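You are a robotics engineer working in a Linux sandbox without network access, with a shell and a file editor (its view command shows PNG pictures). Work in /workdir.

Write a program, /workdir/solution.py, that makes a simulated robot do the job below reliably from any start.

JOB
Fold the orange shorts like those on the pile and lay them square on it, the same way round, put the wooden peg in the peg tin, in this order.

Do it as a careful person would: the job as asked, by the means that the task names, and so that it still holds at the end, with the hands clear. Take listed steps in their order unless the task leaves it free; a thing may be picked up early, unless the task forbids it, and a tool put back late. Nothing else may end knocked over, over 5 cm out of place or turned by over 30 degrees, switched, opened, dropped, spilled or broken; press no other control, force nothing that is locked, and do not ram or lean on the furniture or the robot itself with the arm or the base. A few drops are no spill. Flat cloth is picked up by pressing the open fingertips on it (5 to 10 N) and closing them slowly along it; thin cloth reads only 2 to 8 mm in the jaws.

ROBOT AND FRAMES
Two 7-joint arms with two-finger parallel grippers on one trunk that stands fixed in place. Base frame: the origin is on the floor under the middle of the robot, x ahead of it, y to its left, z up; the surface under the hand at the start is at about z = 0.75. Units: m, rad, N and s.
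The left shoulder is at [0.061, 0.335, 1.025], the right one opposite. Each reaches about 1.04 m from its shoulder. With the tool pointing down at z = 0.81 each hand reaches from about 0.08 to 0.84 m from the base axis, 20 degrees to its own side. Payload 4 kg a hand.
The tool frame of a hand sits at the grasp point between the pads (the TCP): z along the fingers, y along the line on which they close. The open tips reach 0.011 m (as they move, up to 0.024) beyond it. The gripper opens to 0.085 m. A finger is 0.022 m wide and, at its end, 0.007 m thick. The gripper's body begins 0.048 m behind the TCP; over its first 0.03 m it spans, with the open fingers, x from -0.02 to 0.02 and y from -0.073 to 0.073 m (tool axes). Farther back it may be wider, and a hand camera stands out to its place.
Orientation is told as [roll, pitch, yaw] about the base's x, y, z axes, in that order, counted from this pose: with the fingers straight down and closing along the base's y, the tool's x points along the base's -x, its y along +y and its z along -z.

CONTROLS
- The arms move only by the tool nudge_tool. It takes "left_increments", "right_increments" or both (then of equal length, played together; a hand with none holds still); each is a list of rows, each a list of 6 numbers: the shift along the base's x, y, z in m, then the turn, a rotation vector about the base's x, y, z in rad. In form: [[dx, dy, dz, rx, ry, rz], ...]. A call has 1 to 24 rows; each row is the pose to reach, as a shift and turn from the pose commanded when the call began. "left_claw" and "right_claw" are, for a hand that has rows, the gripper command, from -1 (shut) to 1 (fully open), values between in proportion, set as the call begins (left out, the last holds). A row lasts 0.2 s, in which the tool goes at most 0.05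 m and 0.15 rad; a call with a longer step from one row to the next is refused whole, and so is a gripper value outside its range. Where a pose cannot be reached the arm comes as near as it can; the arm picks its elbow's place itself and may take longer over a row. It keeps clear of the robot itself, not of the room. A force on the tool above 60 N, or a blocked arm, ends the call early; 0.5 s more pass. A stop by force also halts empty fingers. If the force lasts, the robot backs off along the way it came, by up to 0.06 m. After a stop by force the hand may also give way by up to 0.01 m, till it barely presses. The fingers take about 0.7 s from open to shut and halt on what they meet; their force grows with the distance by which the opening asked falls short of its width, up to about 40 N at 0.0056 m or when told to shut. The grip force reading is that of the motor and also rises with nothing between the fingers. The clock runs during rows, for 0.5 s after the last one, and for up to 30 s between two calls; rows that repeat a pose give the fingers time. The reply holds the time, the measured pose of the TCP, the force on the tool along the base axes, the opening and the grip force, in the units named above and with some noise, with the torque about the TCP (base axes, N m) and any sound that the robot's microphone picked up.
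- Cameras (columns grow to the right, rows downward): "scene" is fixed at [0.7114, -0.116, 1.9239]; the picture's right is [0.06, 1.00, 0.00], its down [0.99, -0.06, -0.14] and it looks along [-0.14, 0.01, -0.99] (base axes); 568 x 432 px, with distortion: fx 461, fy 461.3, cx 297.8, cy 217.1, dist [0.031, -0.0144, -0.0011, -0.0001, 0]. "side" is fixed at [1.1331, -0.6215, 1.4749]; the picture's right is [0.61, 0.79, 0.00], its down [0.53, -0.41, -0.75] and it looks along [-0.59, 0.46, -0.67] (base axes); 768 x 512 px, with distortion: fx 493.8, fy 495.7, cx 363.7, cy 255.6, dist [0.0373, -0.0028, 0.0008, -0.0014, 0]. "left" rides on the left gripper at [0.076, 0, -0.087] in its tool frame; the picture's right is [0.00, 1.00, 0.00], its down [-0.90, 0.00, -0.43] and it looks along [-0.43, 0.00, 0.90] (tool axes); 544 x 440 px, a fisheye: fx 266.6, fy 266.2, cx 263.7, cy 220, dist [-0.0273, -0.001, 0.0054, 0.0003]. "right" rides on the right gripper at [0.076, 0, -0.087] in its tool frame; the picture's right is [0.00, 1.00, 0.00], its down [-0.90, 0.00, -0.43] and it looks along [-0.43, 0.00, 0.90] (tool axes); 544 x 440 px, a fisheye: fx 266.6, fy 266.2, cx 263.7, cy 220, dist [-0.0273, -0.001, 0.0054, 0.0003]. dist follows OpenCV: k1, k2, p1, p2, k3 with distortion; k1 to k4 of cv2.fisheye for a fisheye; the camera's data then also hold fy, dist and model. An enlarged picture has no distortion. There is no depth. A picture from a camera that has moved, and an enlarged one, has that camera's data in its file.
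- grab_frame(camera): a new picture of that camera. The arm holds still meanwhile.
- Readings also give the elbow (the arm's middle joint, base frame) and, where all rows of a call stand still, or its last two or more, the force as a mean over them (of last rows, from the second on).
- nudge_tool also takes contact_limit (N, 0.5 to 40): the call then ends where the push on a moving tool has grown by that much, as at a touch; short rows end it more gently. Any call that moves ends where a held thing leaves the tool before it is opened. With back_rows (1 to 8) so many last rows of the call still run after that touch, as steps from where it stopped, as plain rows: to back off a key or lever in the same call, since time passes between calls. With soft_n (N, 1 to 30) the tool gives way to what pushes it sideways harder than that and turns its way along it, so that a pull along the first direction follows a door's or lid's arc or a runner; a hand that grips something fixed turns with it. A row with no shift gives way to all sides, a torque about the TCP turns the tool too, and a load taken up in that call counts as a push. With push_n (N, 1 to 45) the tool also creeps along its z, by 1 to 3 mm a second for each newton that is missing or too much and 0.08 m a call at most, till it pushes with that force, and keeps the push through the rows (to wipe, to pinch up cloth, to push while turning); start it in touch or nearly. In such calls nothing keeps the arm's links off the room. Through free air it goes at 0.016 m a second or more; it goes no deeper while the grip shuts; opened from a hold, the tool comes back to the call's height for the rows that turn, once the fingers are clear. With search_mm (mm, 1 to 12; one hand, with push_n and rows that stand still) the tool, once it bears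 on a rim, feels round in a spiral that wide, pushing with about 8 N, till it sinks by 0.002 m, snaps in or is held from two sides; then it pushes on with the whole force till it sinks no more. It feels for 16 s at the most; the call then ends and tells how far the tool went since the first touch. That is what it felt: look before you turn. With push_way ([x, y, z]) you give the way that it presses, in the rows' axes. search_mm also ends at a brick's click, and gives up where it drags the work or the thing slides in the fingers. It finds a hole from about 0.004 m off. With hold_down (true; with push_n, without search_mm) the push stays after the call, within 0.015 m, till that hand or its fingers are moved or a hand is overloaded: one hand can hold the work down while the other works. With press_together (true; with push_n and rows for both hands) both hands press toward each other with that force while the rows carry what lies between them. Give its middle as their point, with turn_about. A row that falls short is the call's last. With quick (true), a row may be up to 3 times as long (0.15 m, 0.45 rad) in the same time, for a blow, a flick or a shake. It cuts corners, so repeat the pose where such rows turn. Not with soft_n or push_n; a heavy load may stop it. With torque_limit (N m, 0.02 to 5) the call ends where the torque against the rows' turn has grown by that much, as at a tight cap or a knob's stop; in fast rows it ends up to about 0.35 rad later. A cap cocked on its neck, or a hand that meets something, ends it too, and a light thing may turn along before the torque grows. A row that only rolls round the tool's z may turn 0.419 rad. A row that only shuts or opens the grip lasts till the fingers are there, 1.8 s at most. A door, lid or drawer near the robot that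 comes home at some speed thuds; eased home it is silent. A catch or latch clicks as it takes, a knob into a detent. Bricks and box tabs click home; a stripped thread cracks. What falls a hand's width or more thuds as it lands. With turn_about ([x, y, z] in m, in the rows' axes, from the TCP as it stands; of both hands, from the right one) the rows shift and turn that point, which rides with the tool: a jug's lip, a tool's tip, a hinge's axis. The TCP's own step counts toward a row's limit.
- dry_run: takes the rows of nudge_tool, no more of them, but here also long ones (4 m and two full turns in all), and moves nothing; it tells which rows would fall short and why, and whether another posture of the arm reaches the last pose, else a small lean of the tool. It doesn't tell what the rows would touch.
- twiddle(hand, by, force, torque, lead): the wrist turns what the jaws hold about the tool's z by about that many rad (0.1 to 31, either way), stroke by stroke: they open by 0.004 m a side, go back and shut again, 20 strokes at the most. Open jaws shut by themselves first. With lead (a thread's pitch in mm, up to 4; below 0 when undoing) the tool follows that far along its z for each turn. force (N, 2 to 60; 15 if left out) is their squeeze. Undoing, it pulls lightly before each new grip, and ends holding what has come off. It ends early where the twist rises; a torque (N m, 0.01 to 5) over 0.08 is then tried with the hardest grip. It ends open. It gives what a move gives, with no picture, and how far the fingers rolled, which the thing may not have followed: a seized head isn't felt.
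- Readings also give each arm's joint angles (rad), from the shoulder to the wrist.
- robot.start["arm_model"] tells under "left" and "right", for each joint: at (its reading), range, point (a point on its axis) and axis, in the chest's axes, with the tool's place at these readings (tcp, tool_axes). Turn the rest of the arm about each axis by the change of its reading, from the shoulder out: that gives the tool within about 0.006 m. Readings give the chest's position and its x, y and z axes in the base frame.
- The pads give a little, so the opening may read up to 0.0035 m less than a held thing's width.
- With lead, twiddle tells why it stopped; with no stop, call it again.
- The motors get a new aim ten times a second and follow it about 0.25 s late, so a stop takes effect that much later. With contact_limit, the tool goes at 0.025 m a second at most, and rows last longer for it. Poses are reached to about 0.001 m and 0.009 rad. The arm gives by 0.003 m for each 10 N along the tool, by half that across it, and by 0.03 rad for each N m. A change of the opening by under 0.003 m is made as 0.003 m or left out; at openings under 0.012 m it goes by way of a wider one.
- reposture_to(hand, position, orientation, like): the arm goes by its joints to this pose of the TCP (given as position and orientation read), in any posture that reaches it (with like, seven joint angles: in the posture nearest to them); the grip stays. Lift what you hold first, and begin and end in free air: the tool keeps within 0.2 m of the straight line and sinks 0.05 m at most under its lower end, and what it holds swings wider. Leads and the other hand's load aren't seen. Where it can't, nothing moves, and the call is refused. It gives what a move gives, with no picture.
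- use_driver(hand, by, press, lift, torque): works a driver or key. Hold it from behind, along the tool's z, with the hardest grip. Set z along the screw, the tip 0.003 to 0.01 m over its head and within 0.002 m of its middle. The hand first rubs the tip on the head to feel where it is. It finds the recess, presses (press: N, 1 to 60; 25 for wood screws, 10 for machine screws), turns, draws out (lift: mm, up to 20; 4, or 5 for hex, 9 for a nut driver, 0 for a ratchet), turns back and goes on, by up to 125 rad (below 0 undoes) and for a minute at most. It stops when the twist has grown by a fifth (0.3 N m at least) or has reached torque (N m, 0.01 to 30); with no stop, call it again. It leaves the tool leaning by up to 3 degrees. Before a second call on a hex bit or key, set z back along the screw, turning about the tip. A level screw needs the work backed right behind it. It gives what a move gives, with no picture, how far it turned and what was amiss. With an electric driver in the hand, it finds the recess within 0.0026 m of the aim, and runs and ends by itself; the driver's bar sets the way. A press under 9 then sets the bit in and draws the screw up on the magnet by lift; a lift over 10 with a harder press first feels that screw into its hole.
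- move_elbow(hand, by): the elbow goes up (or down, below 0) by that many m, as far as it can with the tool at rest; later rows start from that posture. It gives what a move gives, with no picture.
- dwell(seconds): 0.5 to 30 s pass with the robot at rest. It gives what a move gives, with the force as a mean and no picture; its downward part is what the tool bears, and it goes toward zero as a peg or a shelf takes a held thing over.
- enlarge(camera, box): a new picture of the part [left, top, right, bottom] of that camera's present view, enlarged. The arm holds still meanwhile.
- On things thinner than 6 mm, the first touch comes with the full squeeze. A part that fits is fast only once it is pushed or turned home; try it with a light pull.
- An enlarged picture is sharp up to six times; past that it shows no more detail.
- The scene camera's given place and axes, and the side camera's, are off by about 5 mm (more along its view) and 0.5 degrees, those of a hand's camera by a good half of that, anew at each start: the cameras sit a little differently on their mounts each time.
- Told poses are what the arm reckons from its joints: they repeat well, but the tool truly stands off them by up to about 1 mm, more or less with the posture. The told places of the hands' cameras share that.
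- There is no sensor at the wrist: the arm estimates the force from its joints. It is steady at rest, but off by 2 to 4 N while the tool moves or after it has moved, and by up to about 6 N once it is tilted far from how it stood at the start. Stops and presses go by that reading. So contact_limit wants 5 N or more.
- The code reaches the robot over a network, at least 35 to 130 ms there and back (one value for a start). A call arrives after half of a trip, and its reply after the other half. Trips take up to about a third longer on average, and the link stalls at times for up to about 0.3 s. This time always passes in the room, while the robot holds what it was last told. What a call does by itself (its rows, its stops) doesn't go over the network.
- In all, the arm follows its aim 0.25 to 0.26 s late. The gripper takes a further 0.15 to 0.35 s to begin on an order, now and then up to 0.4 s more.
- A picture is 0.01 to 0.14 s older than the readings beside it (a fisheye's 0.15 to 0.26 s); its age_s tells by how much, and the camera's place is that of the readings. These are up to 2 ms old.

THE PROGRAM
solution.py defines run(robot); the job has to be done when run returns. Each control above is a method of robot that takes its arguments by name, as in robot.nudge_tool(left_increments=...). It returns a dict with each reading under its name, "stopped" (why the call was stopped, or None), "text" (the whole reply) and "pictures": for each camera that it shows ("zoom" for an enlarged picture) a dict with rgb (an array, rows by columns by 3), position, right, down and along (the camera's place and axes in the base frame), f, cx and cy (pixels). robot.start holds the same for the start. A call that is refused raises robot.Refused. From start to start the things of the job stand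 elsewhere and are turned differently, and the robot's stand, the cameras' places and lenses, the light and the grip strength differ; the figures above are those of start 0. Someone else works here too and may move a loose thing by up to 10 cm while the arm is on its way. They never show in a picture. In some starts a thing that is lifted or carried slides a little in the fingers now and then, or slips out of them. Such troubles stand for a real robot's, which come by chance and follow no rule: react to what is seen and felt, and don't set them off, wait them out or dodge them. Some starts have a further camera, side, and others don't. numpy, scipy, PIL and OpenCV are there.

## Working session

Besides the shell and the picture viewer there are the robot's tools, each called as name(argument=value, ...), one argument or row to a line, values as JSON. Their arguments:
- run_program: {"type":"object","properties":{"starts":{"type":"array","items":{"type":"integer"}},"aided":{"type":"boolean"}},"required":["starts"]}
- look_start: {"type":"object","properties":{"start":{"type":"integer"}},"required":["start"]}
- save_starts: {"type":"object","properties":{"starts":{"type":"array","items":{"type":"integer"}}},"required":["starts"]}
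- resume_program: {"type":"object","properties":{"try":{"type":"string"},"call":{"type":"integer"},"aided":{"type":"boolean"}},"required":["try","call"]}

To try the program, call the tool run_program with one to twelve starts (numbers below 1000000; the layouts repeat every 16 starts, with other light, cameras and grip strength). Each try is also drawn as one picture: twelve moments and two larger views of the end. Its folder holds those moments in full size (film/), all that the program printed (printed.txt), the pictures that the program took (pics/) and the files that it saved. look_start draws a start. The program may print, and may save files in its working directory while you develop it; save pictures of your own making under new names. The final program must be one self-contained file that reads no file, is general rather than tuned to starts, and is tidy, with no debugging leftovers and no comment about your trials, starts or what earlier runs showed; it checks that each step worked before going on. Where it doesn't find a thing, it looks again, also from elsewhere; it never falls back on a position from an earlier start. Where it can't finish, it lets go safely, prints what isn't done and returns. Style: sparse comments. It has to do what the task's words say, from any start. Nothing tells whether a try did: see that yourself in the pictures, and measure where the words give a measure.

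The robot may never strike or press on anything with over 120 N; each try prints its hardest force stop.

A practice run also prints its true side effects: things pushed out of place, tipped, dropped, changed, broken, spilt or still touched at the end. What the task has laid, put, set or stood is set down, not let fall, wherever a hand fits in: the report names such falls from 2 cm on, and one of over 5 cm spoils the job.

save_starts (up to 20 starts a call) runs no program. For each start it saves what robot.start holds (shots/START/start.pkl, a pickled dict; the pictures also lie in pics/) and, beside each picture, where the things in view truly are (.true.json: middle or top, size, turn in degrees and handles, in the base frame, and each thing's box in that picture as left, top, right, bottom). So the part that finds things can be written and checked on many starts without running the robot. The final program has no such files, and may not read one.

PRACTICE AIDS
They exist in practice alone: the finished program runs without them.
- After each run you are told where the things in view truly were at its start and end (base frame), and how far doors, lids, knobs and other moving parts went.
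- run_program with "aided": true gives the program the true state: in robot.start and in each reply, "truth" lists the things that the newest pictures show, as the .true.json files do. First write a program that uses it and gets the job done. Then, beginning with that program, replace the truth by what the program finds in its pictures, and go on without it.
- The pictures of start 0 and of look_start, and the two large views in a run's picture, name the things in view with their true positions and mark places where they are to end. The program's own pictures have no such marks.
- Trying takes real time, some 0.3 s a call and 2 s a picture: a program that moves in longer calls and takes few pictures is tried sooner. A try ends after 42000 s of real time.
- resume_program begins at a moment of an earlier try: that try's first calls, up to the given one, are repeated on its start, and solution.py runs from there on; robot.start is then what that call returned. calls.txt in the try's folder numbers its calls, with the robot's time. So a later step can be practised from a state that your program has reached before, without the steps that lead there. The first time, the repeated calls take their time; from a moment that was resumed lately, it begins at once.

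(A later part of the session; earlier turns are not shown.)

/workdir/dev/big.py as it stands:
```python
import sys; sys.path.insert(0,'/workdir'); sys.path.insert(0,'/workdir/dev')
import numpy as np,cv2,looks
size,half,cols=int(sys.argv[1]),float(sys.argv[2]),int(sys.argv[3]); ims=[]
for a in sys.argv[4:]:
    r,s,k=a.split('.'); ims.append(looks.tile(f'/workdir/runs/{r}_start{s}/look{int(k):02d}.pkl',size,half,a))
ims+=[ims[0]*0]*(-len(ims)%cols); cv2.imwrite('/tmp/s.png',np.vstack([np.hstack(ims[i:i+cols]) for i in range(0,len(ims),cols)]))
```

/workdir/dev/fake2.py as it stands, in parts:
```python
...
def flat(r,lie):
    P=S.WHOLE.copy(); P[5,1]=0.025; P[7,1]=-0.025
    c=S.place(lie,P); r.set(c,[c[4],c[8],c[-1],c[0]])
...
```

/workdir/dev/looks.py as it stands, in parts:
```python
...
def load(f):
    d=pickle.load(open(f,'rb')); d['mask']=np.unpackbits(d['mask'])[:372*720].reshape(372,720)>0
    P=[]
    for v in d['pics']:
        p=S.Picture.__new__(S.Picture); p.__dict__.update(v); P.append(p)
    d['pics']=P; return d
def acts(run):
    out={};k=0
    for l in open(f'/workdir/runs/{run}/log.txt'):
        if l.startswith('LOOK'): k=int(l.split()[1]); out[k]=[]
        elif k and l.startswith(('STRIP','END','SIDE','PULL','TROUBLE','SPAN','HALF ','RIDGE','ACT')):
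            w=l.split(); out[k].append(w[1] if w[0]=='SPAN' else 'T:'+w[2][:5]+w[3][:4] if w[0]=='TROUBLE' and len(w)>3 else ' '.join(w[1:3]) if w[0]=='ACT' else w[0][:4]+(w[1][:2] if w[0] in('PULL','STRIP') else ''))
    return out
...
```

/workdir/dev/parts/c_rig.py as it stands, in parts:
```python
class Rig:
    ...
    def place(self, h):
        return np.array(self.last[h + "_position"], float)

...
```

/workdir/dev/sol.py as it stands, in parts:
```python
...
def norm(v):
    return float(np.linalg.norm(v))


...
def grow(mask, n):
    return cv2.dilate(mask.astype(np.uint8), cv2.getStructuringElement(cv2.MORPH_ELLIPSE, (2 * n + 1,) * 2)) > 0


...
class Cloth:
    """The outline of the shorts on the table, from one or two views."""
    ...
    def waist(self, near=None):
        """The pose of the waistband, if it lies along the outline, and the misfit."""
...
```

```bash
cd /workdir; cut -c1-330 runs/013_start9/dry.txt | grep -v " n[12] " | sed 's/approached as far as the arm can//'
```

```text
survey repose t8.6 l 0.38 0.50 1.15 3.14 -0.00 0.00 | -1.1 0.2 -0.7 1.4 0.1 1.6 0.4 r 0.38 -0.03 1.04 6.28 0.00 0.00 | 0.7 0.3 -0.1 1.5 0.0 1.3 2.3
survey repose t15.1 l 0.38 0.50 1.15 3.14 -0.00 0.00 | -1.1 0.2 -0.7 1.4 0.1 1.6 0.4 r 0.38 -0.50 1.15 3.14 0.00 0.00 | -1.1 0.2 -0.7 1.4 0.1 1.6 0.4
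survey n4 t17.2 l 0.42 0.35 1.20 3.14 0.20 -0.00 | -0.9 0.0 -0.8 1.4 -0.0 1.6 0.1 r 0.42 -0.35 1.20 3.14 0.20 -0.00 | -0.9 0.0 -0.8 1.4 -0.0 1.6 0.1
survey n4 t18.7 l 0.42 0.35 1.20 3.14 0.20 -0.00 | -0.9 0.0 -0.8 1.4 -0.0 1.6 0.1 r 0.45 -0.39 1.07 3.14 0.20 0.00 | -0.9 0.1 -0.8 1.7 0.1 1.1 0.1
survey n7 t21.4 l 0.41 0.20 1.27 3.15 0.35 0.00 | -0.8 -0.0 -1.1 1.2 0.1 1.6 -0.4 r 0.41 -0.20 1.27 3.14 0.35 0.00 | -0.7 -0.0 -1.1 1.2 0.1 1.6 -0.4
survey n15 t26.0 l 0.38 0.50 1.15 3.13 -0.00 0.00 | -1.0 0.2 -0.6 1.4 0.1 1.6 0.4 r 0.39 -0.08 0.86 3.97 0.00 -0.00 | -0.0 0.7 -1.0 1.9 0.7 1.0 -0.5
lay_strip n22 t33.4 l 0.38 0.50 1.15 3.13 -0.00 0.00 | -1.0 0.2 -0.6 1.4 0.1 1.6 0.4 r 0.68 0.14 1.50 3.80 1.09 0.84 | 0.4 0.6 -1.0 0.5 0.9 0.8 -0.2
lay_strip n22 t38.4 l 0.38 0.50 1.15 3.13 -0.00 0.00 | -1.0 0.2 -0.6 1.4 0.1 1.6 0.4 r 0.78 -0.48 0.86 2.94 0.12 -0.03 | -0.3 1.2 -0.8 0.4 0.7 1.5 -0.2
lay_strip n5 t41.3 l 0.38 0.50 1.15 3.13 -0.00 0.00 | -1.0 0.2 -0.6 1.4 0.1 1.6 0.4 r 0.78 -0.48 0.91 2.94 0.18 -0.03 | -0.4 1.1 -0.8 0.6 0.8 1.4 -0.2
lay_strip n13 t45.2 l 0.41 0.20 1.27 3.15 0.35 0.00 | -0.7 -0.0 -1.1 1.2 0.1 1.6 -0.4 r 0.41 -0.20 1.27 3.14 0.35 0.01 | -0.9 -0.1 -1.2 1.2 0.0 1.6 -0.3
lay_strip n16 t50.0 l 0.38 0.50 1.15 3.14 0.00 0.00 | -1.0 0.2 -0.7 1.4 0.1 1.6 0.4 r 0.78 -0.07 0.86 3.43 0.19 0.05 | 0.2 1.3 -0.9 0.4 0.9 1.4 -0.2
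lay_strip n20 t57.9 l 0.38 0.50 1.15 3.14 0.00 0.00 | -1.0 0.2 -0.7 1.4 0.1 1.6 0.4 r 0.68 0.14 1.50 3.79 1.10 0.83 | 0.4 0.6 -1.1 0.5 1.1 0.9 -0.3
lay_strip n22 t62.9 l 0.38 0.50 1.15 3.14 0.00 0.00 | -1.0 0.2 -0.7 1.4 0.1 1.6 0.4 r 0.78 -0.48 0.86 2.93 0.11 -0.02 | -0.3 1.3 -0.9 0.4 0.8 1.5 -0.2
lay_strip n5 t65.7 l 0.38 0.50 1.15 3.14 0.00 0.00 | -1.0 0.2 -0.7 1.4 0.1 1.6 0.4 r 0.78 -0.48 0.91 2.94 0.18 -0.04 | -0.4 1.2 -0.9 0.6 0.9 1.4 -0.2
lay_strip n13 t69.7 l 0.41 0.20 1.27 3.15 0.34 0.00 | -0.7 -0.0 -1.1 1.2 0.1 1.6 -0.4 r 0.41 -0.20 1.27 3.14 0.35 -0.00 | -1.1 0.1 -1.7 1.2 0.3 1.7 -0.5
lay_by_en n16 t74.7 l 0.77 0.11 0.86 2.90 0.15 -0.04 | 0.1 1.2 -0.8 0.5 0.8 1.4 -0.3 r 0.77 -0.43 0.86 3.37 0.06 0.02 | -0.3 1.3 -1.0 0.4 0.9 1.6 0.2
lay_by_en n15 t82.4 l 0.68 0.31 1.33 2.91 0.66 -0.02 | -0.3 0.5 -1.0 0.6 0.7 1.5 -0.0 r 0.68 -0.19 1.33 3.38 0.64 0.15 | -0.1 0.6 -1.1 0.5 0.9 1.6 -0.2
lay_by_en n6 t84.9 l 0.68 0.37 1.33 2.90 0.66 -0.02 | -0.5 0.5 -1.1 0.6 0.7 1.5 0.1 r 0.68 -0.25 1.33 3.37 0.64 0.15 | -0.3 0.6 -1.2 0.6 0.8 1.6 -0.2
lay_by_en n6 t86.8 l 0.42 0.32 1.28 2.90 0.12 0.00 | -0.8 0.2 -1.2 1.0 0.3 2.0 -0.0 r 0.42 -0.20 1.28 3.37 0.12 0.03 | -0.4 0.3 -1.3 0.9 0.5 2.0 -0.5
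lay_by_en n9 t90.7 l 0.50 0.32 1.17 2.91 0.00 -0.00 | -0.5 0.5 -1.0 1.1 0.4 1.8 -0.1 r 0.50 -0.20 1.17 3.37 -0.00 0.00 | -0.2 0.5 -1.1 1.0 0.5 1.8 -0.4
lay_by_en n13 t94.7 l 0.90 0.32 0.86 2.89 0.42 -0.01 | -0.1 1.3 -0.8 0.3 0.8 1.2 0.1 r 0.90 -0.20 0.86 3.38 0.47 0.07 | 0.0 1.3 -0.8 0.4 0.9 1.1 -0.1
lay_by_en n5 t97.6 l 0.88 0.32 0.89 2.90 0.42 -0.01 | -0.1 1.2 -0.8 0.5 0.8 1.1 0.0 r 0.88 -0.21 0.89 3.37 0.47 0.07 | -0.0 1.2 -0.8 0.6 0.9 1.0 -0.2
lay_by_en n14 t101.0 l 0.41 0.20 1.27 3.14 0.35 0.00 | -0.6 -0.0 -1.0 1.2 0.1 1.6 -0.4 r 0.41 -0.20 1.27 3.15 0.36 0.00 | -0.8 -0.1 -1.1 1.2 0.1 1.6 -0.4
lay_by_en n17 t106.1 l 0.51 0.17 0.86 2.85 0.00 0.00 | -0.2 0.8 -0.9 1.6 0.7 1.0 -0.6 r 0.90 -0.17 0.86 3.30 0.49 0.08 | 0.1 1.3 -0.8 0.4 0.9 1.1 -0.2
lay_by_en n17 t114.2 l 0.68 0.31 1.33 1.99 0.66 -0.03 | -0.3 0.5 -1.1 0.6 0.7 1.5 0.9 r 0.68 -0.19 1.33 2.44 0.65 0.14 | -0.0 0.5 -0.9 0.5 0.6 1.5 -1.1
lay_by_en n6 t116.0 l 0.68 0.39 1.33 2.00 0.66 -0.02 | -0.5 0.5 -1.1 0.6 0.7 1.5 1.0 r 0.68 -0.27 1.33 2.45 0.64 0.15 | -0.3 0.5 -0.9 0.6 0.5 1.5 -1.0
lay_by_en n6 t117.8 l 0.42 0.34 1.28 2.00 0.13 0.01 | -0.8 0.2 -1.2 1.0 0.3 1.9 0.9 r 0.42 -0.22 1.28 2.44 0.12 0.04 | -0.4 0.2 -1.0 0.9 0.3 1.9 -1.2
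lay_by_en n9 t121.5 l 0.50 0.34 1.17 2.00 -0.01 -0.00 | -0.6 0.5 -1.1 1.1 0.4 1.8 0.8 r 0.50 -0.22 1.17 2.45 -0.00 0.00 | -0.3 0.5 -1.0 1.0 0.4 1.8 -1.2
lay_by_en n13 t124.7 l 0.90 0.34 0.86 1.99 0.42 0.01 | -0.1 1.3 -0.8 0.3 0.8 1.2 1.0 r 0.90 -0.22 0.86 2.44 0.48 0.05 | -0.0 1.3 -0.7 0.5 0.8 1.0 -1.0
lay_by_en n5 t129.1 l 0.88 0.34 0.90 2.00 0.42 0.00 | -0.2 1.2 -0.8 0.5 0.8 1.1 0.9 r 0.88 -0.22 0.89 2.45 0.47 0.06 | -0.0 1.2 -0.7 0.6 0.8 1.0 -1.1
lay_by_en n14 t133.3 l 0.41 0.20 1.27 3.13 0.35 0.00 | -0.4 -0.0 -0.9 1.2 0.1 1.6 -0.4 r 0.41 -0.20 1.27 3.14 0.35 0.00 | -0.8 -0.0 -1.2 1.2 0.1 1.6 -0.4
lay_by_wa n19 t138.7 l 0.48 0.24 0.86 1.58 -0.00 0.00 | -0.3 0.7 -0.9 1.8 0.7 0.9 0.8 r 0.48 -0.12 0.86 4.71 0.00 0.00 | -0.2 0.9 -1.1 1.7 0.9 1.2 0.4
lay_by_wa n14 t145.5 l 0.68 0.23 1.33 1.57 0.65 -0.11 | -0.1 0.5 -0.8 0.6 0.6 1.5 1.2 r 0.68 -0.11 1.33 4.71 0.68 0.24 | -0.0 0.6 -1.2 0.6 0.9 1.5 1.0
lay_by_wa n4 t148.7 l 0.84 0.22 1.28 1.56 0.90 -0.13 | -0.1 0.7 -0.8 0.6 0.7 1.1 1.2 r 0.84 -0.10 1.28 4.72 0.92 0.27 | 0.0 0.8 -1.1 0.5 1.1 1.1 1.0
lay_by_wa n10 t152.0 l 0.77 0.22 1.16 1.57 0.48 -0.07 | -0.1 0.8 -0.8 0.6 0.6 1.4 1.2 r 0.77 -0.10 1.16 4.71 0.52 0.16 | 0.1 0.9 -1.1 0.5 1.0 1.4 1.0
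lay_by_wa n13 t156.0 l 0.36 0.22 0.86 1.57 0.19 -0.00 | -0.2 0.3 -0.7 2.3 0.7 0.5 0.4 r 0.37 -0.10 0.86 4.71 0.20 -0.00 | -0.0 0.6 -1.1 2.1 1.0 0.9 -0.1
lay_by_wa n5 t158.8 l 0.35 0.22 0.91 1.57 0.20 -0.00 | -0.5 0.2 -1.0 2.3 0.4 0.6 0.7 r 0.35 -0.10 0.91 4.71 0.21 -0.00 | -0.1 0.5 -1.2 2.1 0.9 1.0 -0.0
lay_by_wa n12 t162.1 l 0.41 0.20 1.27 3.15 0.35 0.00 | -1.0 -0.1 -1.3 1.2 0.0 1.6 -0.3 r 0.41 -0.20 1.27 3.15 0.35 0.00 | -1.2 0.1 -1.8 1.2 0.2 1.6 -0.5
halve n17 t168.8 l 0.34 0.06 0.86 3.14 0.30 -0.00 | 0.6 0.4 -0.5 2.2 0.8 0.6 -1.7 r 0.76 0.06 0.86 3.14 0.40 0.00 | -2.4 -1.2 -2.2 0.5 -0.8 1.2 -0.3
halve n18 t176.1 l 0.54 0.23 1.12 2.19 -0.01 0.00 | -0.2 0.6 -0.9 1.1 0.4 1.7 0.4 r 0.78 -0.11 1.12 2.20 0.52 0.16 | -2.6 -0.9 -2.1 0.6 -0.9 1.4 -0.9
halve n11 t179.0 l 0.88 0.20 1.08 1.15 0.65 -0.11 | -0.0 1.0 -0.9 0.5 0.9 1.1 1.6 r 0.71 -0.19 1.08 1.14 0.17 0.04 | -2.7 -0.9 -2.1 0.6 -0.9 1.7 -1.9
halve n10 t181.7 l 0.81 0.23 0.97 1.14 0.30 -0.04 | -0.1 1.1 -0.9 0.6 0.8 1.4 1.6 r 0.63 -0.15 0.97 1.15 0.00 -0.00 | -2.5 -0.9 -2.0 1.0 -0.8 1.6 -1.8
halve n7 t183.7 l 0.62 0.31 0.86 1.14 0.00 0.00 | -0.4 1.0 -1.0 1.3 0.8 1.2 1.4 r 0.45 -0.07 0.86 1.28 -0.00 0.00 | -2.0 -0.9 -2.0 1.7 -0.8 1.2 -1.7
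halve n5 t186.5 l 0.63 0.32 0.90 1.14 -0.00 -0.00 | -0.4 0.9 -1.0 1.2 0.7 1.3 1.5 r 0.45 -0.07 0.90 1.28 -0.00 0.00 | -1.9 -0.8 -2.0 1.6 -0.8 1.3 -1.7
halve n15 t190.2 l 0.41 0.20 1.27 3.15 0.34 0.00 | -0.4 -0.0 -0.9 1.2 0.1 1.6 -0.4 r 0.41 -0.20 1.27 3.15 0.36 0.01 | -1.5 0.1 -2.0 1.2 0.2 1.6 -0.5
lay_on_pi n15 t194.2 l 0.49 0.10 0.86 2.62 0.09 -0.05 | 0.0 0.7 -0.7 1.7 0.6 0.8 -0.5 r 0.68 -0.01 0.86 2.62 -0.01 0.00 | -2.5 -1.2 -2.2 0.5 -0.8 1.6 -0.8
lay_on_pi n11 t200.1 l 0.52 0.13 1.10 2.21 0.12 -0.16 | -0.3 0.5 -1.1 1.3 0.4 1.4 0.2 r 0.65 -0.04 1.10 2.21 0.10 0.27 | -2.6 -0.8 -2.2 0.6 -0.9 1.8 -1.1
lay_on_pi n10 t203.8 l 0.61 -0.22 1.09 1.84 0.32 -0.46 | 0.5 0.9 -1.0 0.6 0.8 1.3 0.3 r 0.67 -0.39 1.09 1.88 0.08 0.18 | -3.1 -1.0 -1.6 0.6 -1.4 2.1 -0.8 right hand out of reach, : row 9 (row 9: joint 1, 6 at its end (1 is at the shoulder); short by 0.042 m and 0.052 rad)
SHORT
lay_on_pi n12 t205.3 l 0.62 -0.26 1.09 1.80 0.38 -0.54 | 0.5 1.0 -0.9 0.6 0.8 1.1 0.3 r 0.67 -0.40 1.09 1.86 0.10 0.17 | -3.1 -1.0 -1.6 0.6 -1.4 2.0 -0.8 right hand out of reach, : row 1 (row 1: joint 1, 6 at its end (1 is at the shoulder); short by 0.038 m and 0.07 rad)
SHORT
lay_on_pi n12 t206.1 l 0.63 -0.26 1.09 1.79 0.38 -0.54 | 0.5 1.0 -1.0 0.6 0.8 1.1 0.3 r 0.67 -0.41 1.09 1.85 0.11 0.17 | -3.1 -1.0 -1.6 0.6 -1.4 2.0 -0.7 right hand out of reach, : row 1 (row 1: joint 1, 6 at its end (1 is at the shoulder); short by 0.044 m and 0.052 rad)
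SHORT
lay_on_pi n8 t207.0 l 0.66 -0.25 1.08 1.80 0.41 -0.56 | 0.5 1.0 -1.0 0.5 0.8 1.1 0.4 r 0.68 -0.42 1.09 1.84 0.14 0.16 | -3.1 -1.0 -1.5 0.6 -1.5 2.1 -0.7 right hand out of reach, : row 1 (row 1: joint 1, 6 at its end (1 is at the shoulder); short by 0.035 m and 0.087 rad)
SHORT
lay_on_pi n12 t208.6 l 0.63 -0.25 1.05 1.80 0.30 -0.46 | 0.6 1.1 -0.9 0.4 0.8 1.3 0.4 r 0.67 -0.42 1.08 1.83 0.12 0.16 | -3.1 -1.0 -1.5 0.7 -1.5 2.1 -0.7 right hand out of reach, : row 1 (row 1: joint 1, 6 at its end (1 is at the shoulder); short by 0.036 m and 0.122 rad)
SHORT
lay_on_pi n12 t209.6 l 0.60 -0.26 1.02 1.80 0.20 -0.36 | 0.8 1.2 -0.9 0.1 0.8 1.5 0.5 r 0.67 -0.42 1.08 1.82 0.11 0.16 | -3.1 -1.0 -1.5 0.7 -1.5 2.0 -0.7 right hand out of reach, : row 1 (row 1: joint 1, 6 at its end (1 is at the shoulder); short by 0.042 m and 0.14 rad)
SHORT
lay_on_pi n6 t211.4 l 0.56 -0.27 0.98 1.80 0.13 -0.30 | 0.8 1.2 -0.9 0.2 0.8 1.5 0.4 r 0.66 -0.43 1.06 1.82 0.08 0.17 | -3.1 -1.0 -1.5 0.7 -1.4 2.0 -0.7 right hand out of reach, : row 1 (row 1: joint 1, 6 at its end (1 is at the shoulder); short by 0.036 m and 0.122 rad)
SHORT
lay_on_pi n12 t212.2 l 0.55 -0.27 0.98 1.80 0.11 -0.27 | 0.8 1.2 -0.9 0.1 0.8 1.6 0.4 r 0.64 -0.43 1.05 1.81 0.02 0.18 | -3.1 -1.0 -1.6 0.8 -1.3 2.1 -0.6 left hand out of reach, : row 1 (row 1: joint 4 at its end (1 is at the shoulder); short by 0.035 m and 0.105 rad) right hand out of reach, appr
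SHORT
lay_on_pi n12 t213.7 l 0.52 -0.28 0.96 1.80 0.07 -0.22 | 0.9 1.3 -0.9 0.0 0.8 1.6 0.4 r 0.61 -0.45 1.02 1.80 -0.04 0.19 | -3.0 -1.0 -1.7 0.9 -1.1 2.0 -0.5 left hand out of reach, : row 1 (row 1: the arm would meet the other arm; short by 0.018 m and 0.035 rad)
SHORT
SHORT
lay_on_pi n12 t216.7 l 0.52 -0.28 0.96 1.80 0.07 -0.22 | 0.8 1.2 -0.9 0.1 0.8 1.6 0.4 r 0.54 -0.48 0.95 1.80 -0.04 0.20 | -3.0 -0.9 -1.8 1.3 -0.9 1.7 -0.3 left hand out of reach, : row 1 (row 1: the arm would meet the other arm; short by 0.049 m and 0.035 rad)
SHORT
lay_on_pi n12 t218.5 l 0.48 -0.29 0.93 1.79 0.04 -0.19 | 0.8 1.2 -0.9 0.3 0.8 1.5 0.3 r 0.51 -0.50 0.93 1.80 -0.05 0.20 | -3.1 -0.8 -2.0 1.4 -0.8 1.5 -0.3 left hand out of reach, : row 2 (row 2: the arm would meet the other arm; short by 0.026 m and 0.0 rad) right hand out of reach, approached as 
SHORT
lay_on_pi n5 t219.4 l 0.48 -0.29 0.93 1.80 0.04 -0.20 | 0.8 1.2 -0.9 0.4 0.8 1.5 0.2 r 0.49 -0.50 0.91 1.80 -0.04 0.20 | -3.1 -0.8 -2.0 1.5 -0.8 1.5 -0.2 left hand out of reach, : row 1 (row 1: the arm would meet the other arm; short by 0.037 m and 0.0 rad) right hand out of reach, approached as f
SHORT
lay_on_pi n12 t220.2 l 0.48 -0.29 0.93 1.80 0.04 -0.20 | 0.8 1.2 -0.9 0.4 0.8 1.5 0.2 r 0.48 -0.51 0.92 1.80 -0.04 0.20 | -3.1 -0.8 -2.0 1.5 -0.8 1.5 -0.2 left hand out of reach, : row 1 (row 1: the arm would meet the other arm; short by 0.049 m and 0.0 rad) right hand out of reach, approached as 
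SHORT
lay_on_pi n12 t220.8 l 0.48 -0.29 0.93 1.80 0.04 -0.20 | 0.8 1.2 -0.9 0.4 0.8 1.5 0.2 r 0.48 -0.51 0.92 1.80 -0.05 0.20 | -3.1 -0.8 -2.0 1.5 -0.8 1.5 -0.2 left hand out of reach, : row 1 (row 1: the arm would meet the other arm; short by 0.038 m and 0.0 rad) right hand out of reach, approached as 
SHORT
lay_on_pi n19 t222.2 l 0.47 -0.29 0.93 1.81 0.05 -0.20 | 0.8 1.2 -0.9 0.4 0.7 1.5 0.2 r 0.45 -0.53 0.94 1.87 -0.03 0.18 | -3.1 -0.8 -1.8 1.6 -0.8 1.6 0.0 left hand out of reach, : row 1 (row 1: the arm would meet the other arm; short by 0.044 m and 0.07 rad)
SHORT
lay_on_pi n12 t225.4 l 0.41 0.27 1.09 3.14 0.00 -0.01 | -0.5 0.1 -0.8 1.6 0.1 1.4 -0.3 r 0.49 -0.44 1.07 3.15 0.20 0.00 | -2.6 -0.4 -1.9 1.6 -0.5 1.3 0.8
SHORT
lay_on_pi n12 t228.4 l 0.38 0.50 1.15 3.14 -0.00 0.00 | -0.9 0.1 -0.6 1.4 0.1 1.6 0.4 r 0.49 -0.44 1.07 3.14 0.20 0.00 | -2.6 -0.4 -1.9 1.6 -0.5 1.3 0.8
put_peg n4 t229.8 l 0.36 0.35 1.05 3.14 0.20 0.01 | -0.9 -0.2 -0.7 2.0 -0.2 1.1 0.3 r 0.38 -0.50 1.15 3.14 0.00 -0.00 | -2.7 -0.3 -1.8 1.4 -0.3 1.7 0.9
put_peg n9 t232.3 l 0.52 0.36 0.86 2.29 -0.00 -0.00 | -0.5 0.7 -0.7 1.7 0.5 0.9 0.4 r 0.38 -0.50 1.15 3.14 -0.00 -0.00 | -2.7 -0.3 -1.8 1.4 -0.3 1.7 0.9
put_peg n23 t239.5 l 0.30 0.34 0.86 4.69 -0.12 0.00 | -0.2 0.3 -0.1 2.3 0.1 0.7 -1.6 r 0.38 -0.50 1.15 3.14 -0.00 -0.00 | -2.7 -0.3 -1.8 1.4 -0.3 1.7 0.9
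put_peg n14 t244.9 l 0.26 0.34 0.95 3.14 0.14 -0.00 | -0.3 -0.3 -0.1 2.4 -0.1 0.8 0.2 r 0.38 -0.50 1.15 3.14 -0.00 -0.00 | -2.7 -0.3 -1.8 1.4 -0.3 1.7 0.9
```

```bash
cd /workdir; ls runs/012_start{0,5,6,8,9}/pics/*_s[ic]*.png | grep -v 000_; python3 - <<'E'
import cv2,glob,numpy as np
ims=[]
for s in (6,9,5):
    for f in sorted(glob.glob(f'/workdir/runs/012_start{s}/pics/*_s[ic]*.png')):
        if '000_' in f: continue
        im=cv2.resize(cv2.imread(f),(690,460)); cv2.putText(im,f[14:],(4,14),0,0.5,(0,0,0),2); ims.append(im)
ims+=[ims[0]*0]*(len(ims)%2); cv2.imwrite('/tmp/s.png',np.vstack([np.hstack(ims[i:i+2]) for i in range(0,len(ims),2)]))
E
for s in 0.4 1.5 3.8 4.7 5.5 6.4 7.7 8.7 9.4 11.6; do grep -h "^LOOK ${s#*.} \|^SITE " runs/012_start${s%.*}/log.txt | cut -c1-170 | tr '\n' ' '; echo; done
```

```text
runs/012_start0/pics/154_side.png
runs/012_start0/pics/171_side.png
runs/012_start5/pics/118_side.png
runs/012_start5/pics/137_side.png
runs/012_start6/pics/099_side.png
runs/012_start6/pics/117_side.png
runs/012_start8/pics/143_side.png
runs/012_start8/pics/161_side.png
runs/012_start9/pics/099_side.png
runs/012_start9/pics/117_side.png
SITE [ 0.31  -0.015  0.   ] cost 0.00007 LOOK 4 area 0.189 ([[0.919, -0.297, 0.754], [0.899, 0.248, 0.753], [0.493, 0.191, 0.767], [0.489, -0.156, 0.776]], [0.489, 0.016, 0.757], 0.76, 0.786) 
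SITE [0.31  0.135 0.   ] cost 0.00094 LOOK 5 area 0.196 ([[0.929, -0.164, 0.751], [0.944, 0.435, 0.764], [0.489, 0.307, 0.763], [0.5, -0.035, 0.778]], [0.491, 0.13, 0.754], 0.77, 0.786) 
SITE [0.31  0.105 0.   ] cost 0.00066 LOOK 8 area 0.172 ([[0.903, 0.403, 0.783], [0.886, -0.182, 0.752], [0.532, -0.122, 0.751], [0.514, 0.223, 0.762]], [0.516, 0.048, 0.751], 0.69, 0.798) 
SITE [0.31  0.135 0.   ] cost 0.00183 LOOK 7 area 0.155 ([[0.927, -0.17, 0.766], [0.892, 0.408, 0.754], [0.614, 0.311, 0.753], [0.628, -0.054, 0.76]], [0.627, 0.123, 0.752], 0.62, 0.791) 
SITE [0.31 0.12 0.  ] cost 0.00060 LOOK 5 area 0.179 ([[0.925, -0.169, 0.777], [0.895, 0.416, 0.756], [0.519, 0.304, 0.777], [0.514, -0.044, 0.775]], [0.512, 0.13, 0.751], 0.72, 0.79) 
SITE [ 0.415 -0.09   0.087] cost 0.00152 LOOK 4 area 0.160 ([[0.896, -0.372, 0.752], [0.819, 0.258, 0.758], [0.614, 0.181, 0.755], [0.54, -0.196, 0.764]], [0.573, -0.012, 0.752], 0.64, 0.791) 
SITE [0.37  0.06  0.087] cost 0.00485 LOOK 7 area 0.174 ([[0.897, -0.263, 0.754], [0.959, 0.374, 0.763], [0.58, 0.153, 0.751], [0.576, -0.146, 0.796]], [0.544, 0.023, 0.752], 0.7, 0.805) 
SITE [ 0.4    0.12  -0.175] cost 0.00180 LOOK 7 area 0.181 ([[0.892, -0.166, 0.765], [0.907, 0.418, 0.761], [0.484, 0.276, 0.76], [0.492, -0.095, 0.757]], [0.486, 0.084, 0.752], 0.73, 0.788) 
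SITE [0.325 0.06  0.   ] cost 0.00050 LOOK 4 area 0.176 ([[0.921, -0.21, 0.759], [0.922, 0.331, 0.758], [0.556, 0.29, 0.762], [0.489, -0.071, 0.768]], [0.52, 0.113, 0.752], 0.71, 0.784) 
SITE [ 0.325 -0.06   0.   ] cost 0.00002 LOOK 6 area 0.149 ([[0.76, 0.185, 0.786], [0.879, -0.344, 0.755], [0.531, -0.123, 0.754], [0.661, 0.229, 0.763]], [0.582, 0.061, 0.759], 0.6, 0.813) 
```

View /tmp/s.png

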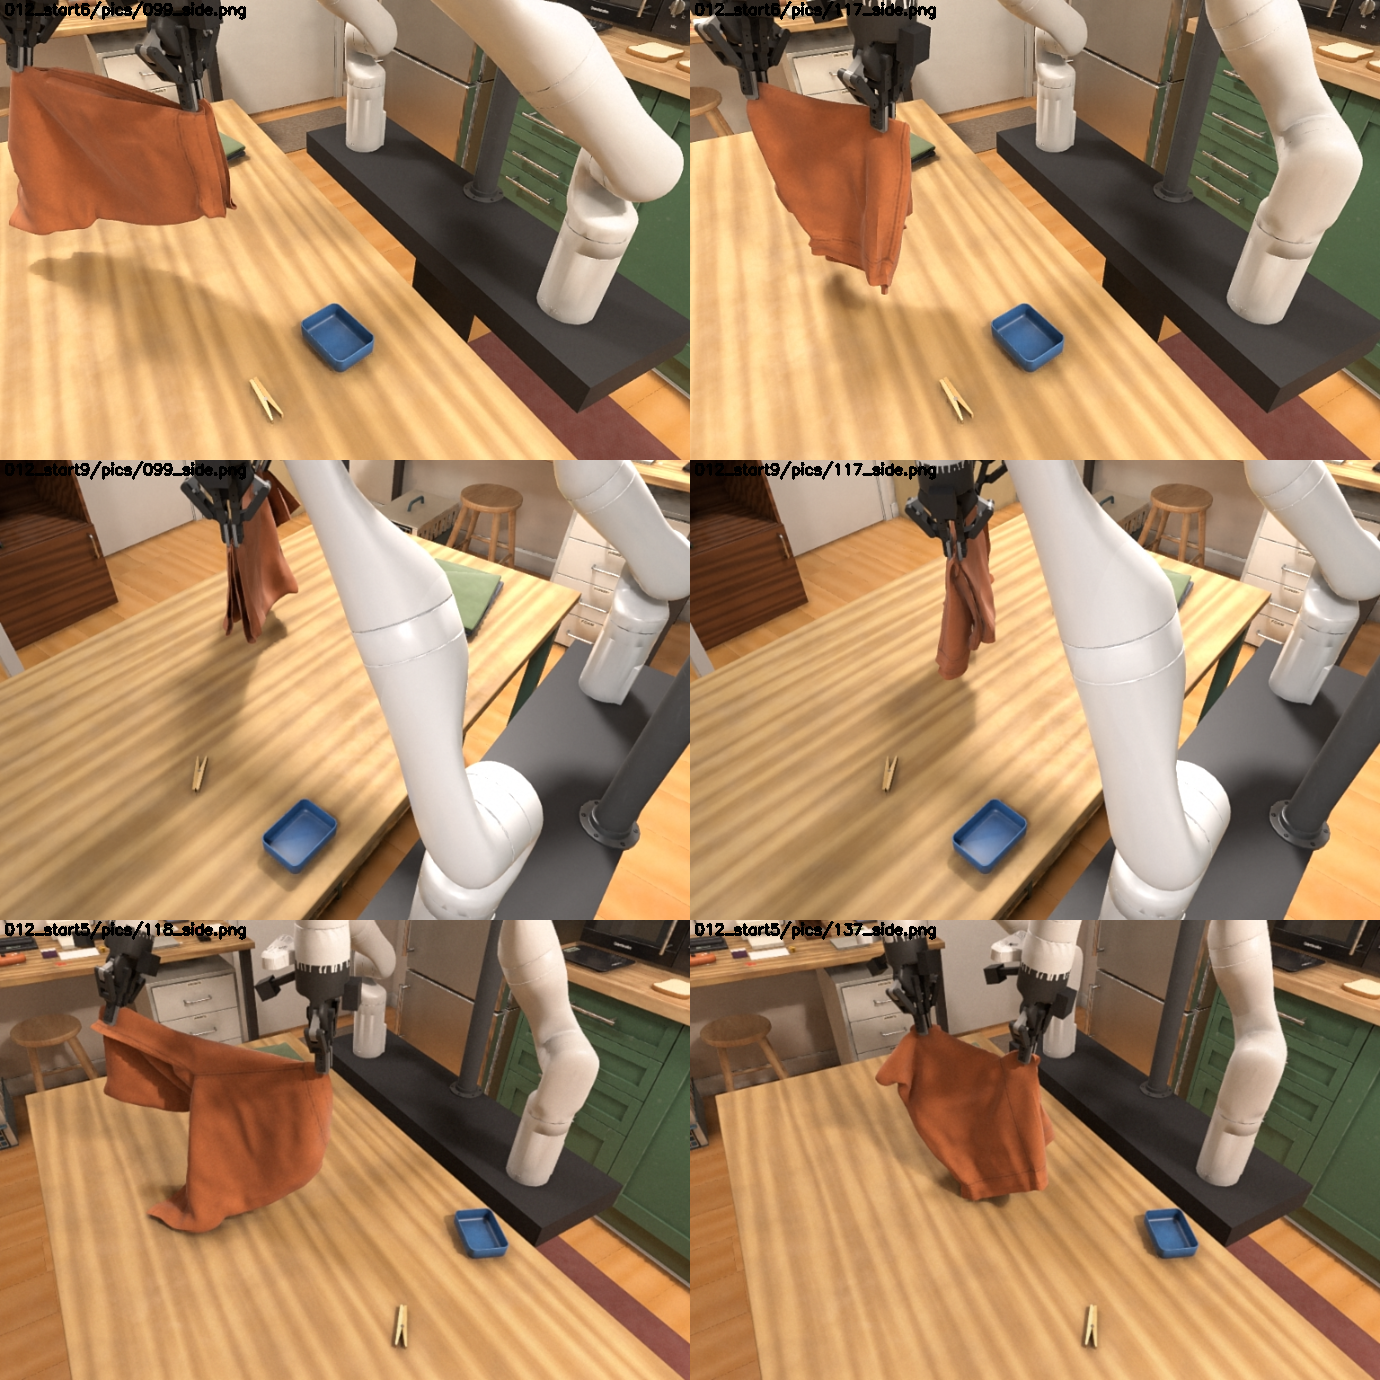

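```bash
cd /workdir; for s in 1 3 11 8; do echo == $s; grep -B7 -m1 -h "TROUBLE stopped" runs/012_start$s/log.txt | cut -c1-230; done; echo; echo == ok; grep -A9 -h "ACT waist" runs/012_start{0,5,9,6}/log.txt | grep "n2 p\|SPAN\| c " | cut -c1-140
```

```text
== 1
ACT waist
  n14  3s t151.1 l 0.510 0.291 0.812 w45.2 F2 r 0.520 -0.018 0.812 w45.2 F3
  n1 c 17s t153.5 l 0.510 0.291 0.775 w45.2 F2 r 0.520 -0.018 0.776 w45.2 F3 stopped in row 1 (right hand): the force on the tool changed by as much as was asked; the commanded pose now lies on the row's line, as far along as t
  n2 p 10s t154.4 l 0.510 0.275 0.774 w45.2 F4 r 0.519 -0.003 0.775 w45.6 F3
  n2 p 100s t160.2 l 0.512 0.273 0.777 w7.1 F7 r 0.520 -0.001 0.777 w4.4 F6
  n14  53s t163.7 l 0.679 0.274 1.326 w6.1 F3 r 0.679 -0.003 1.326 w4.4 F2
  n4 c 29s t165.8 l 0.678 0.315 1.327 w0.0 F2 r 0.679 -0.044 1.327 w4.4 F2 stopped in row 3 (left hand): the held thing left the tool; the commanded pose is now the measured one
TROUBLE stopped in row 3 (left hand): the held thing left the tool; the commanded pose is now the measured one
== 3
ACT waist
  n20  5s t262.9 l 0.531 0.205 0.814 w34.4 F3 r 0.558 -0.115 0.813 w34.0 F1
  n1 c 26s t265.4 l 0.532 0.205 0.776 w34.4 F3 r 0.558 -0.115 0.777 w34.0 F3 stopped in row 1 (left hand): the force on the tool changed by as much as was asked; the commanded pose now lies on the row's line, as far along as th
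  n1 p 10s t266.1 l 0.532 0.205 0.776 w34.4 F4 r 0.557 -0.115 0.777 w34.0 F4
  n2 p 76s t271.9 l 0.531 0.205 0.777 w3.2 F6 r 0.557 -0.115 0.778 w4.4 F6
  n14  46s t275.2 l 0.680 0.266 1.327 w3.2 F2 r 0.680 -0.056 1.326 w4.0 F1
  n2 c 16s t277.1 l 0.680 0.303 1.327 w3.2 F2 r 0.680 -0.094 1.327 w0.0 F1 stopped in row 2 (right hand): the held thing left the tool; the commanded pose is now the measured one
TROUBLE stopped in row 2 (right hand): the held thing left the tool; the commanded pose is now the measured one
== 11
ACT waist
  n13  3s t194.0 l 0.655 0.207 0.814 w33.6 F1 r 0.540 -0.098 0.814 w34.4 F1
  n1 c 20s t196.5 l 0.655 0.209 0.776 w34.0 F3 r 0.540 -0.098 0.776 w34.4 F2 stopped in row 1 (right hand): the force on the tool changed by as much as was asked; the commanded pose now lies on the row's line, as far along as t
  n2 p 12s t197.6 l 0.649 0.193 0.776 w34.0 F4 r 0.546 -0.083 0.776 w34.8 F6
  n2 p 93s t203.3 l 0.649 0.191 0.777 w7.2 F6 r 0.547 -0.081 0.777 w6.0 F6
  n14  82s t206.8 l 0.680 0.088 1.327 w7.2 F4 r 0.679 -0.206 1.325 w4.0 F4
  n3 c 30s t208.4 l 0.679 0.107 1.328 w0.0 F5 r 0.678 -0.228 1.326 w4.0 F4 stopped in row 2 (left hand): the held thing left the tool; the commanded pose is now the measured one
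TROUBLE stopped in row 2 (left hand): the held thing left the tool; the commanded pose is now the measured one
== 8
LOOK 1 area 0.043 ([[0.418, -0.026, 0.751], [0.435, -0.155, 0.751], [0.553, -0.167, 0.752], [0.569, -0.016, 0.753]], [0.498, -0.124, 0.752], 0.18, 0.859)
WAIST [ 0.52295266  0.05387704 -2.70485147] 0.76
ACT strip right [0.51 0.03 0.77 4.02 0.   0.  ]
  n15  32s t25.1 l 0.380 0.499 1.150 w85.3 F4 r 0.511 0.030 0.823 w45.4 F2
  n2 c 70s t27.7 l 0.380 0.499 1.150 w85.3 F3 r 0.510 0.030 0.781 w45.4 F2 stopped in row 2 (right hand): the force on the tool changed by as much as was asked; the commanded pose now lies on the row's line, as far along as t
  n2 p 58s t29.7 l 0.380 0.499 1.150 w85.3 F3 r 0.510 0.031 0.782 w7.2 F6
  n20  81s t33.6 l 0.380 0.499 1.150 w85.3 F1 r 0.660 0.127 1.442 w0.0 F2 stopped in row 17 (right hand): the held thing left the tool; the commanded pose is now the measured one
TROUBLE stopped in row 17 (right hand): the held thing left the tool; the commanded pose is now the measured one

== ok
  n1 c 20s t127.4 l 0.528 0.184 0.775 w44.8 F2 r 0.518 -0.157 0.775 w45.6 F3 stopped in row 1 (left hand): the force on the tool changed by 
  n2 p 53s t131.3 l 0.530 0.183 0.777 w8.1 F5 r 0.519 -0.156 0.777 w8.1 F6
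  n2 c 20s t136.8 l 0.679 0.175 1.326 w4.5 F3 r 0.678 -0.204 1.326 w6.7 F2 stopped in row 2 (right hand): the force on the tool changed by a
SPAN 0.379 from 0.342 True
  n1 c 20s t174.6 l 0.357 0.164 0.775 w45.1 F3 r 0.358 -0.192 0.775 w45.1 F3 stopped in row 1 (right hand): the force on the tool changed by
  n2 p 52s t178.1 l 0.358 0.163 0.778 w4.5 F7 r 0.358 -0.191 0.778 w4.5 F7
  n2 c 21s t184.5 l 0.679 0.168 1.326 w4.5 F2 r 0.679 -0.198 1.328 w4.5 F2 stopped in row 2 (left hand): the force on the tool changed by as
SPAN 0.366 from 0.342 True
  n1 c 19s t217.7 l 0.353 0.157 0.775 w45.6 F3 r 0.351 -0.190 0.775 w45.1 F2 stopped in row 1 (right hand): the force on the tool changed by
  n2 p 156s t224.2 l 0.353 0.157 0.778 w6.4 F7 r 0.351 -0.190 0.777 w6.7 F6
  n2 c 40s t229.9 l 0.679 0.171 1.327 w5.6 F3 r 0.680 -0.201 1.327 w5.6 F2 stopped in row 2 (left hand): the force on the tool changed by as
SPAN 0.373 from 0.342 True
  n1 c 22s t155.9 l 0.526 0.282 0.777 w34.3 F3 r 0.525 -0.030 0.777 w33.6 F3 stopped in row 1 (right hand): the force on the tool changed by
  n2 p 14s t157.0 l 0.527 0.266 0.776 w34.3 F6 r 0.525 -0.013 0.776 w33.6 F5
  n2 p 90s t162.8 l 0.527 0.265 0.777 w7.9 F6 r 0.525 -0.012 0.777 w5.3 F6
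  n3 c 24s t168.3 l 0.679 0.281 1.328 w7.9 F4 r 0.679 -0.041 1.325 w4.8 F5 stopped in row 2 (right hand): the force on the tool changed by a
SPAN 0.322 from 0.279 True
  n1 c 24s t123.8 l 0.585 0.285 0.776 w33.9 F4 r 0.516 -0.061 0.777 w33.6 F2 stopped in row 1 (left hand): the force on the tool changed by 
  n2 p 89s t130.3 l 0.586 0.284 0.777 w4.3 F6 r 0.517 -0.060 0.778 w6.7 F6
  n2 c 19s t135.5 l 0.678 0.248 1.326 w4.3 F2 r 0.678 -0.129 1.327 w2.9 F2 stopped in row 2 (left hand): the force on the tool changed by as
SPAN 0.377 from 0.342 True
  n1 c 20s t129.2 l 0.646 0.161 0.775 w45.6 F2 r 0.577 -0.197 0.775 w45.2 F2 stopped in row 1 (left hand): the force on the tool changed by 
  n2 p 57s t133.1 l 0.647 0.160 0.777 w5.6 F6 r 0.579 -0.196 0.777 w5.2 F6
  n2 c 20s t139.1 l 0.679 0.096 1.325 w5.2 F4 r 0.677 -0.273 1.326 w4.8 F3 stopped in row 2 (right hand): the force on the tool changed by a
SPAN 0.369 from 0.344 True
```

```bash
cd /workdir; cat > dev/t13.py <<'E'
import sys,glob; sys.path.insert(0,'/workdir/dev')
import numpy as np, sol as S, looks
rows=[]
for run in sorted(glob.glob('/workdir/runs/%s_*'%sys.argv[1])):
  A=looks.acts(run.split('/')[-1])
  for k in A:
    prev=A.get(k-1,[''])
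    if not prev or not prev[0].startswith('ends') or any(p.startswith('T:') for p in prev): continue
    d=looks.load(run+'/look%02d.pkl'%k)
    c=S.Cloth([p.flat(z=0.753) for p in d['pics']], S.grow(d['mask'],16))
    lie,m=c.waist(np.array([0.49,d['site'][1],0])); W=np.array(d['truth']['own_corners'])[2:,:2]
    P=S.place(lie,[S.WAIST,S.WAIST*[1,-1]]); err=min(np.linalg.norm(P-W,axis=1).max(),np.linalg.norm(P[::-1]-W,axis=1).max())
    rows.append((m,err,S.norm(W[0]-W[1]),c.area,*(lie-[0,d['site'][1],0]),prev[1],run[14:]+'.%d'%k))
for r in sorted(rows): print('misfit %.2f err %.3f WW %.2f area %.3f lie %.2f %.2f %.2f span %s %s'%r)
E
python3 dev/t13.py 012; python3 dev/big.py 400 0.38 4 012.0.4 012.1.5 012.3.8 012.4.7 012.5.5 012.6.4 012.7.7 012.8.7 012.9.4 012.11.6 012.4.8 012.7.8
```

```text
misfit 0.05 err 0.008 WW 0.37 area 0.176 lie 0.52 0.05 -0.19 span 0.636 012_start9.4
misfit 0.08 err 0.010 WW 0.38 area 0.160 lie 0.58 0.08 -0.19 span 0.651 012_start6.4
misfit 0.09 err 0.004 WW 0.37 area 0.181 lie 0.49 -0.03 0.03 span 0.700 012_start8.7
misfit 0.10 err 0.022 WW 0.38 area 0.149 lie 0.58 0.12 -0.34 span 0.596 012_start11.6
misfit 0.12 err 0.024 WW 0.35 area 0.189 lie 0.49 0.02 -0.03 span 0.670 012_start0.4
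misfit 0.13 err 0.022 WW 0.35 area 0.179 lie 0.51 0.00 -0.02 span 0.612 012_start5.5
misfit 0.13 err 0.021 WW 0.34 area 0.196 lie 0.48 0.00 0.00 span 0.668 012_start1.5
misfit 0.15 err 0.018 WW 0.35 area 0.172 lie 0.51 -0.06 0.07 span 0.654 012_start3.8
misfit 0.21 err 0.060 WW 0.37 area 0.155 lie 0.57 -0.03 0.04 span 0.631 012_start4.7
misfit 0.22 err 0.091 WW 0.30 area 0.174 lie 0.55 -0.01 0.04 span 0.703 012_start7.7
misfit 0.25 err 0.118 WW 0.38 area 0.132 lie 0.68 0.16 -0.28 span 0.589 012_start2.11
misfit 0.34 err 0.336 WW 0.34 area 0.128 lie 0.72 0.10 -0.50 span 0.556 012_start7.5
misfit 0.34 err 0.333 WW 0.31 area 0.120 lie 0.65 -0.06 -0.30 span 0.610 012_start1.9
misfit 0.36 err 0.208 WW 0.13 area 0.086 lie 0.68 -0.03 -0.18 span 0.688 012_start1.10
misfit 0.39 err 0.244 WW 0.29 area 0.102 lie 0.72 -0.09 -0.11 span 0.547 012_start1.11
misfit 0.46 err 0.390 WW 0.31 area 0.141 lie 0.61 -0.01 0.49 span 0.603 012_start3.7
misfit 0.47 err 0.368 WW 0.34 area 0.135 lie 0.58 -0.01 -0.34 span 0.610 012_start1.7
misfit 0.50 err 0.374 WW 0.32 area 0.141 lie 0.62 0.04 -0.41 span 0.554 012_start10.10
misfit 0.50 err 0.342 WW 0.38 area 0.128 lie 0.63 -0.07 -0.02 span 0.594 012_start4.6
misfit 0.51 err 0.406 WW 0.31 area 0.139 lie 0.62 -0.05 0.47 span 0.556 012_start3.11
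misfit 0.51 err 0.401 WW 0.32 area 0.130 lie 0.60 -0.00 -0.35 span 0.592 012_start8.6
misfit 0.59 err 0.326 WW 0.28 area 0.106 lie 0.62 0.01 -0.29 span 0.689 012_start1.8
misfit 0.64 err 0.232 WW 0.18 area 0.099 lie 0.61 -0.04 0.08 span 0.681 012_start4.5
```

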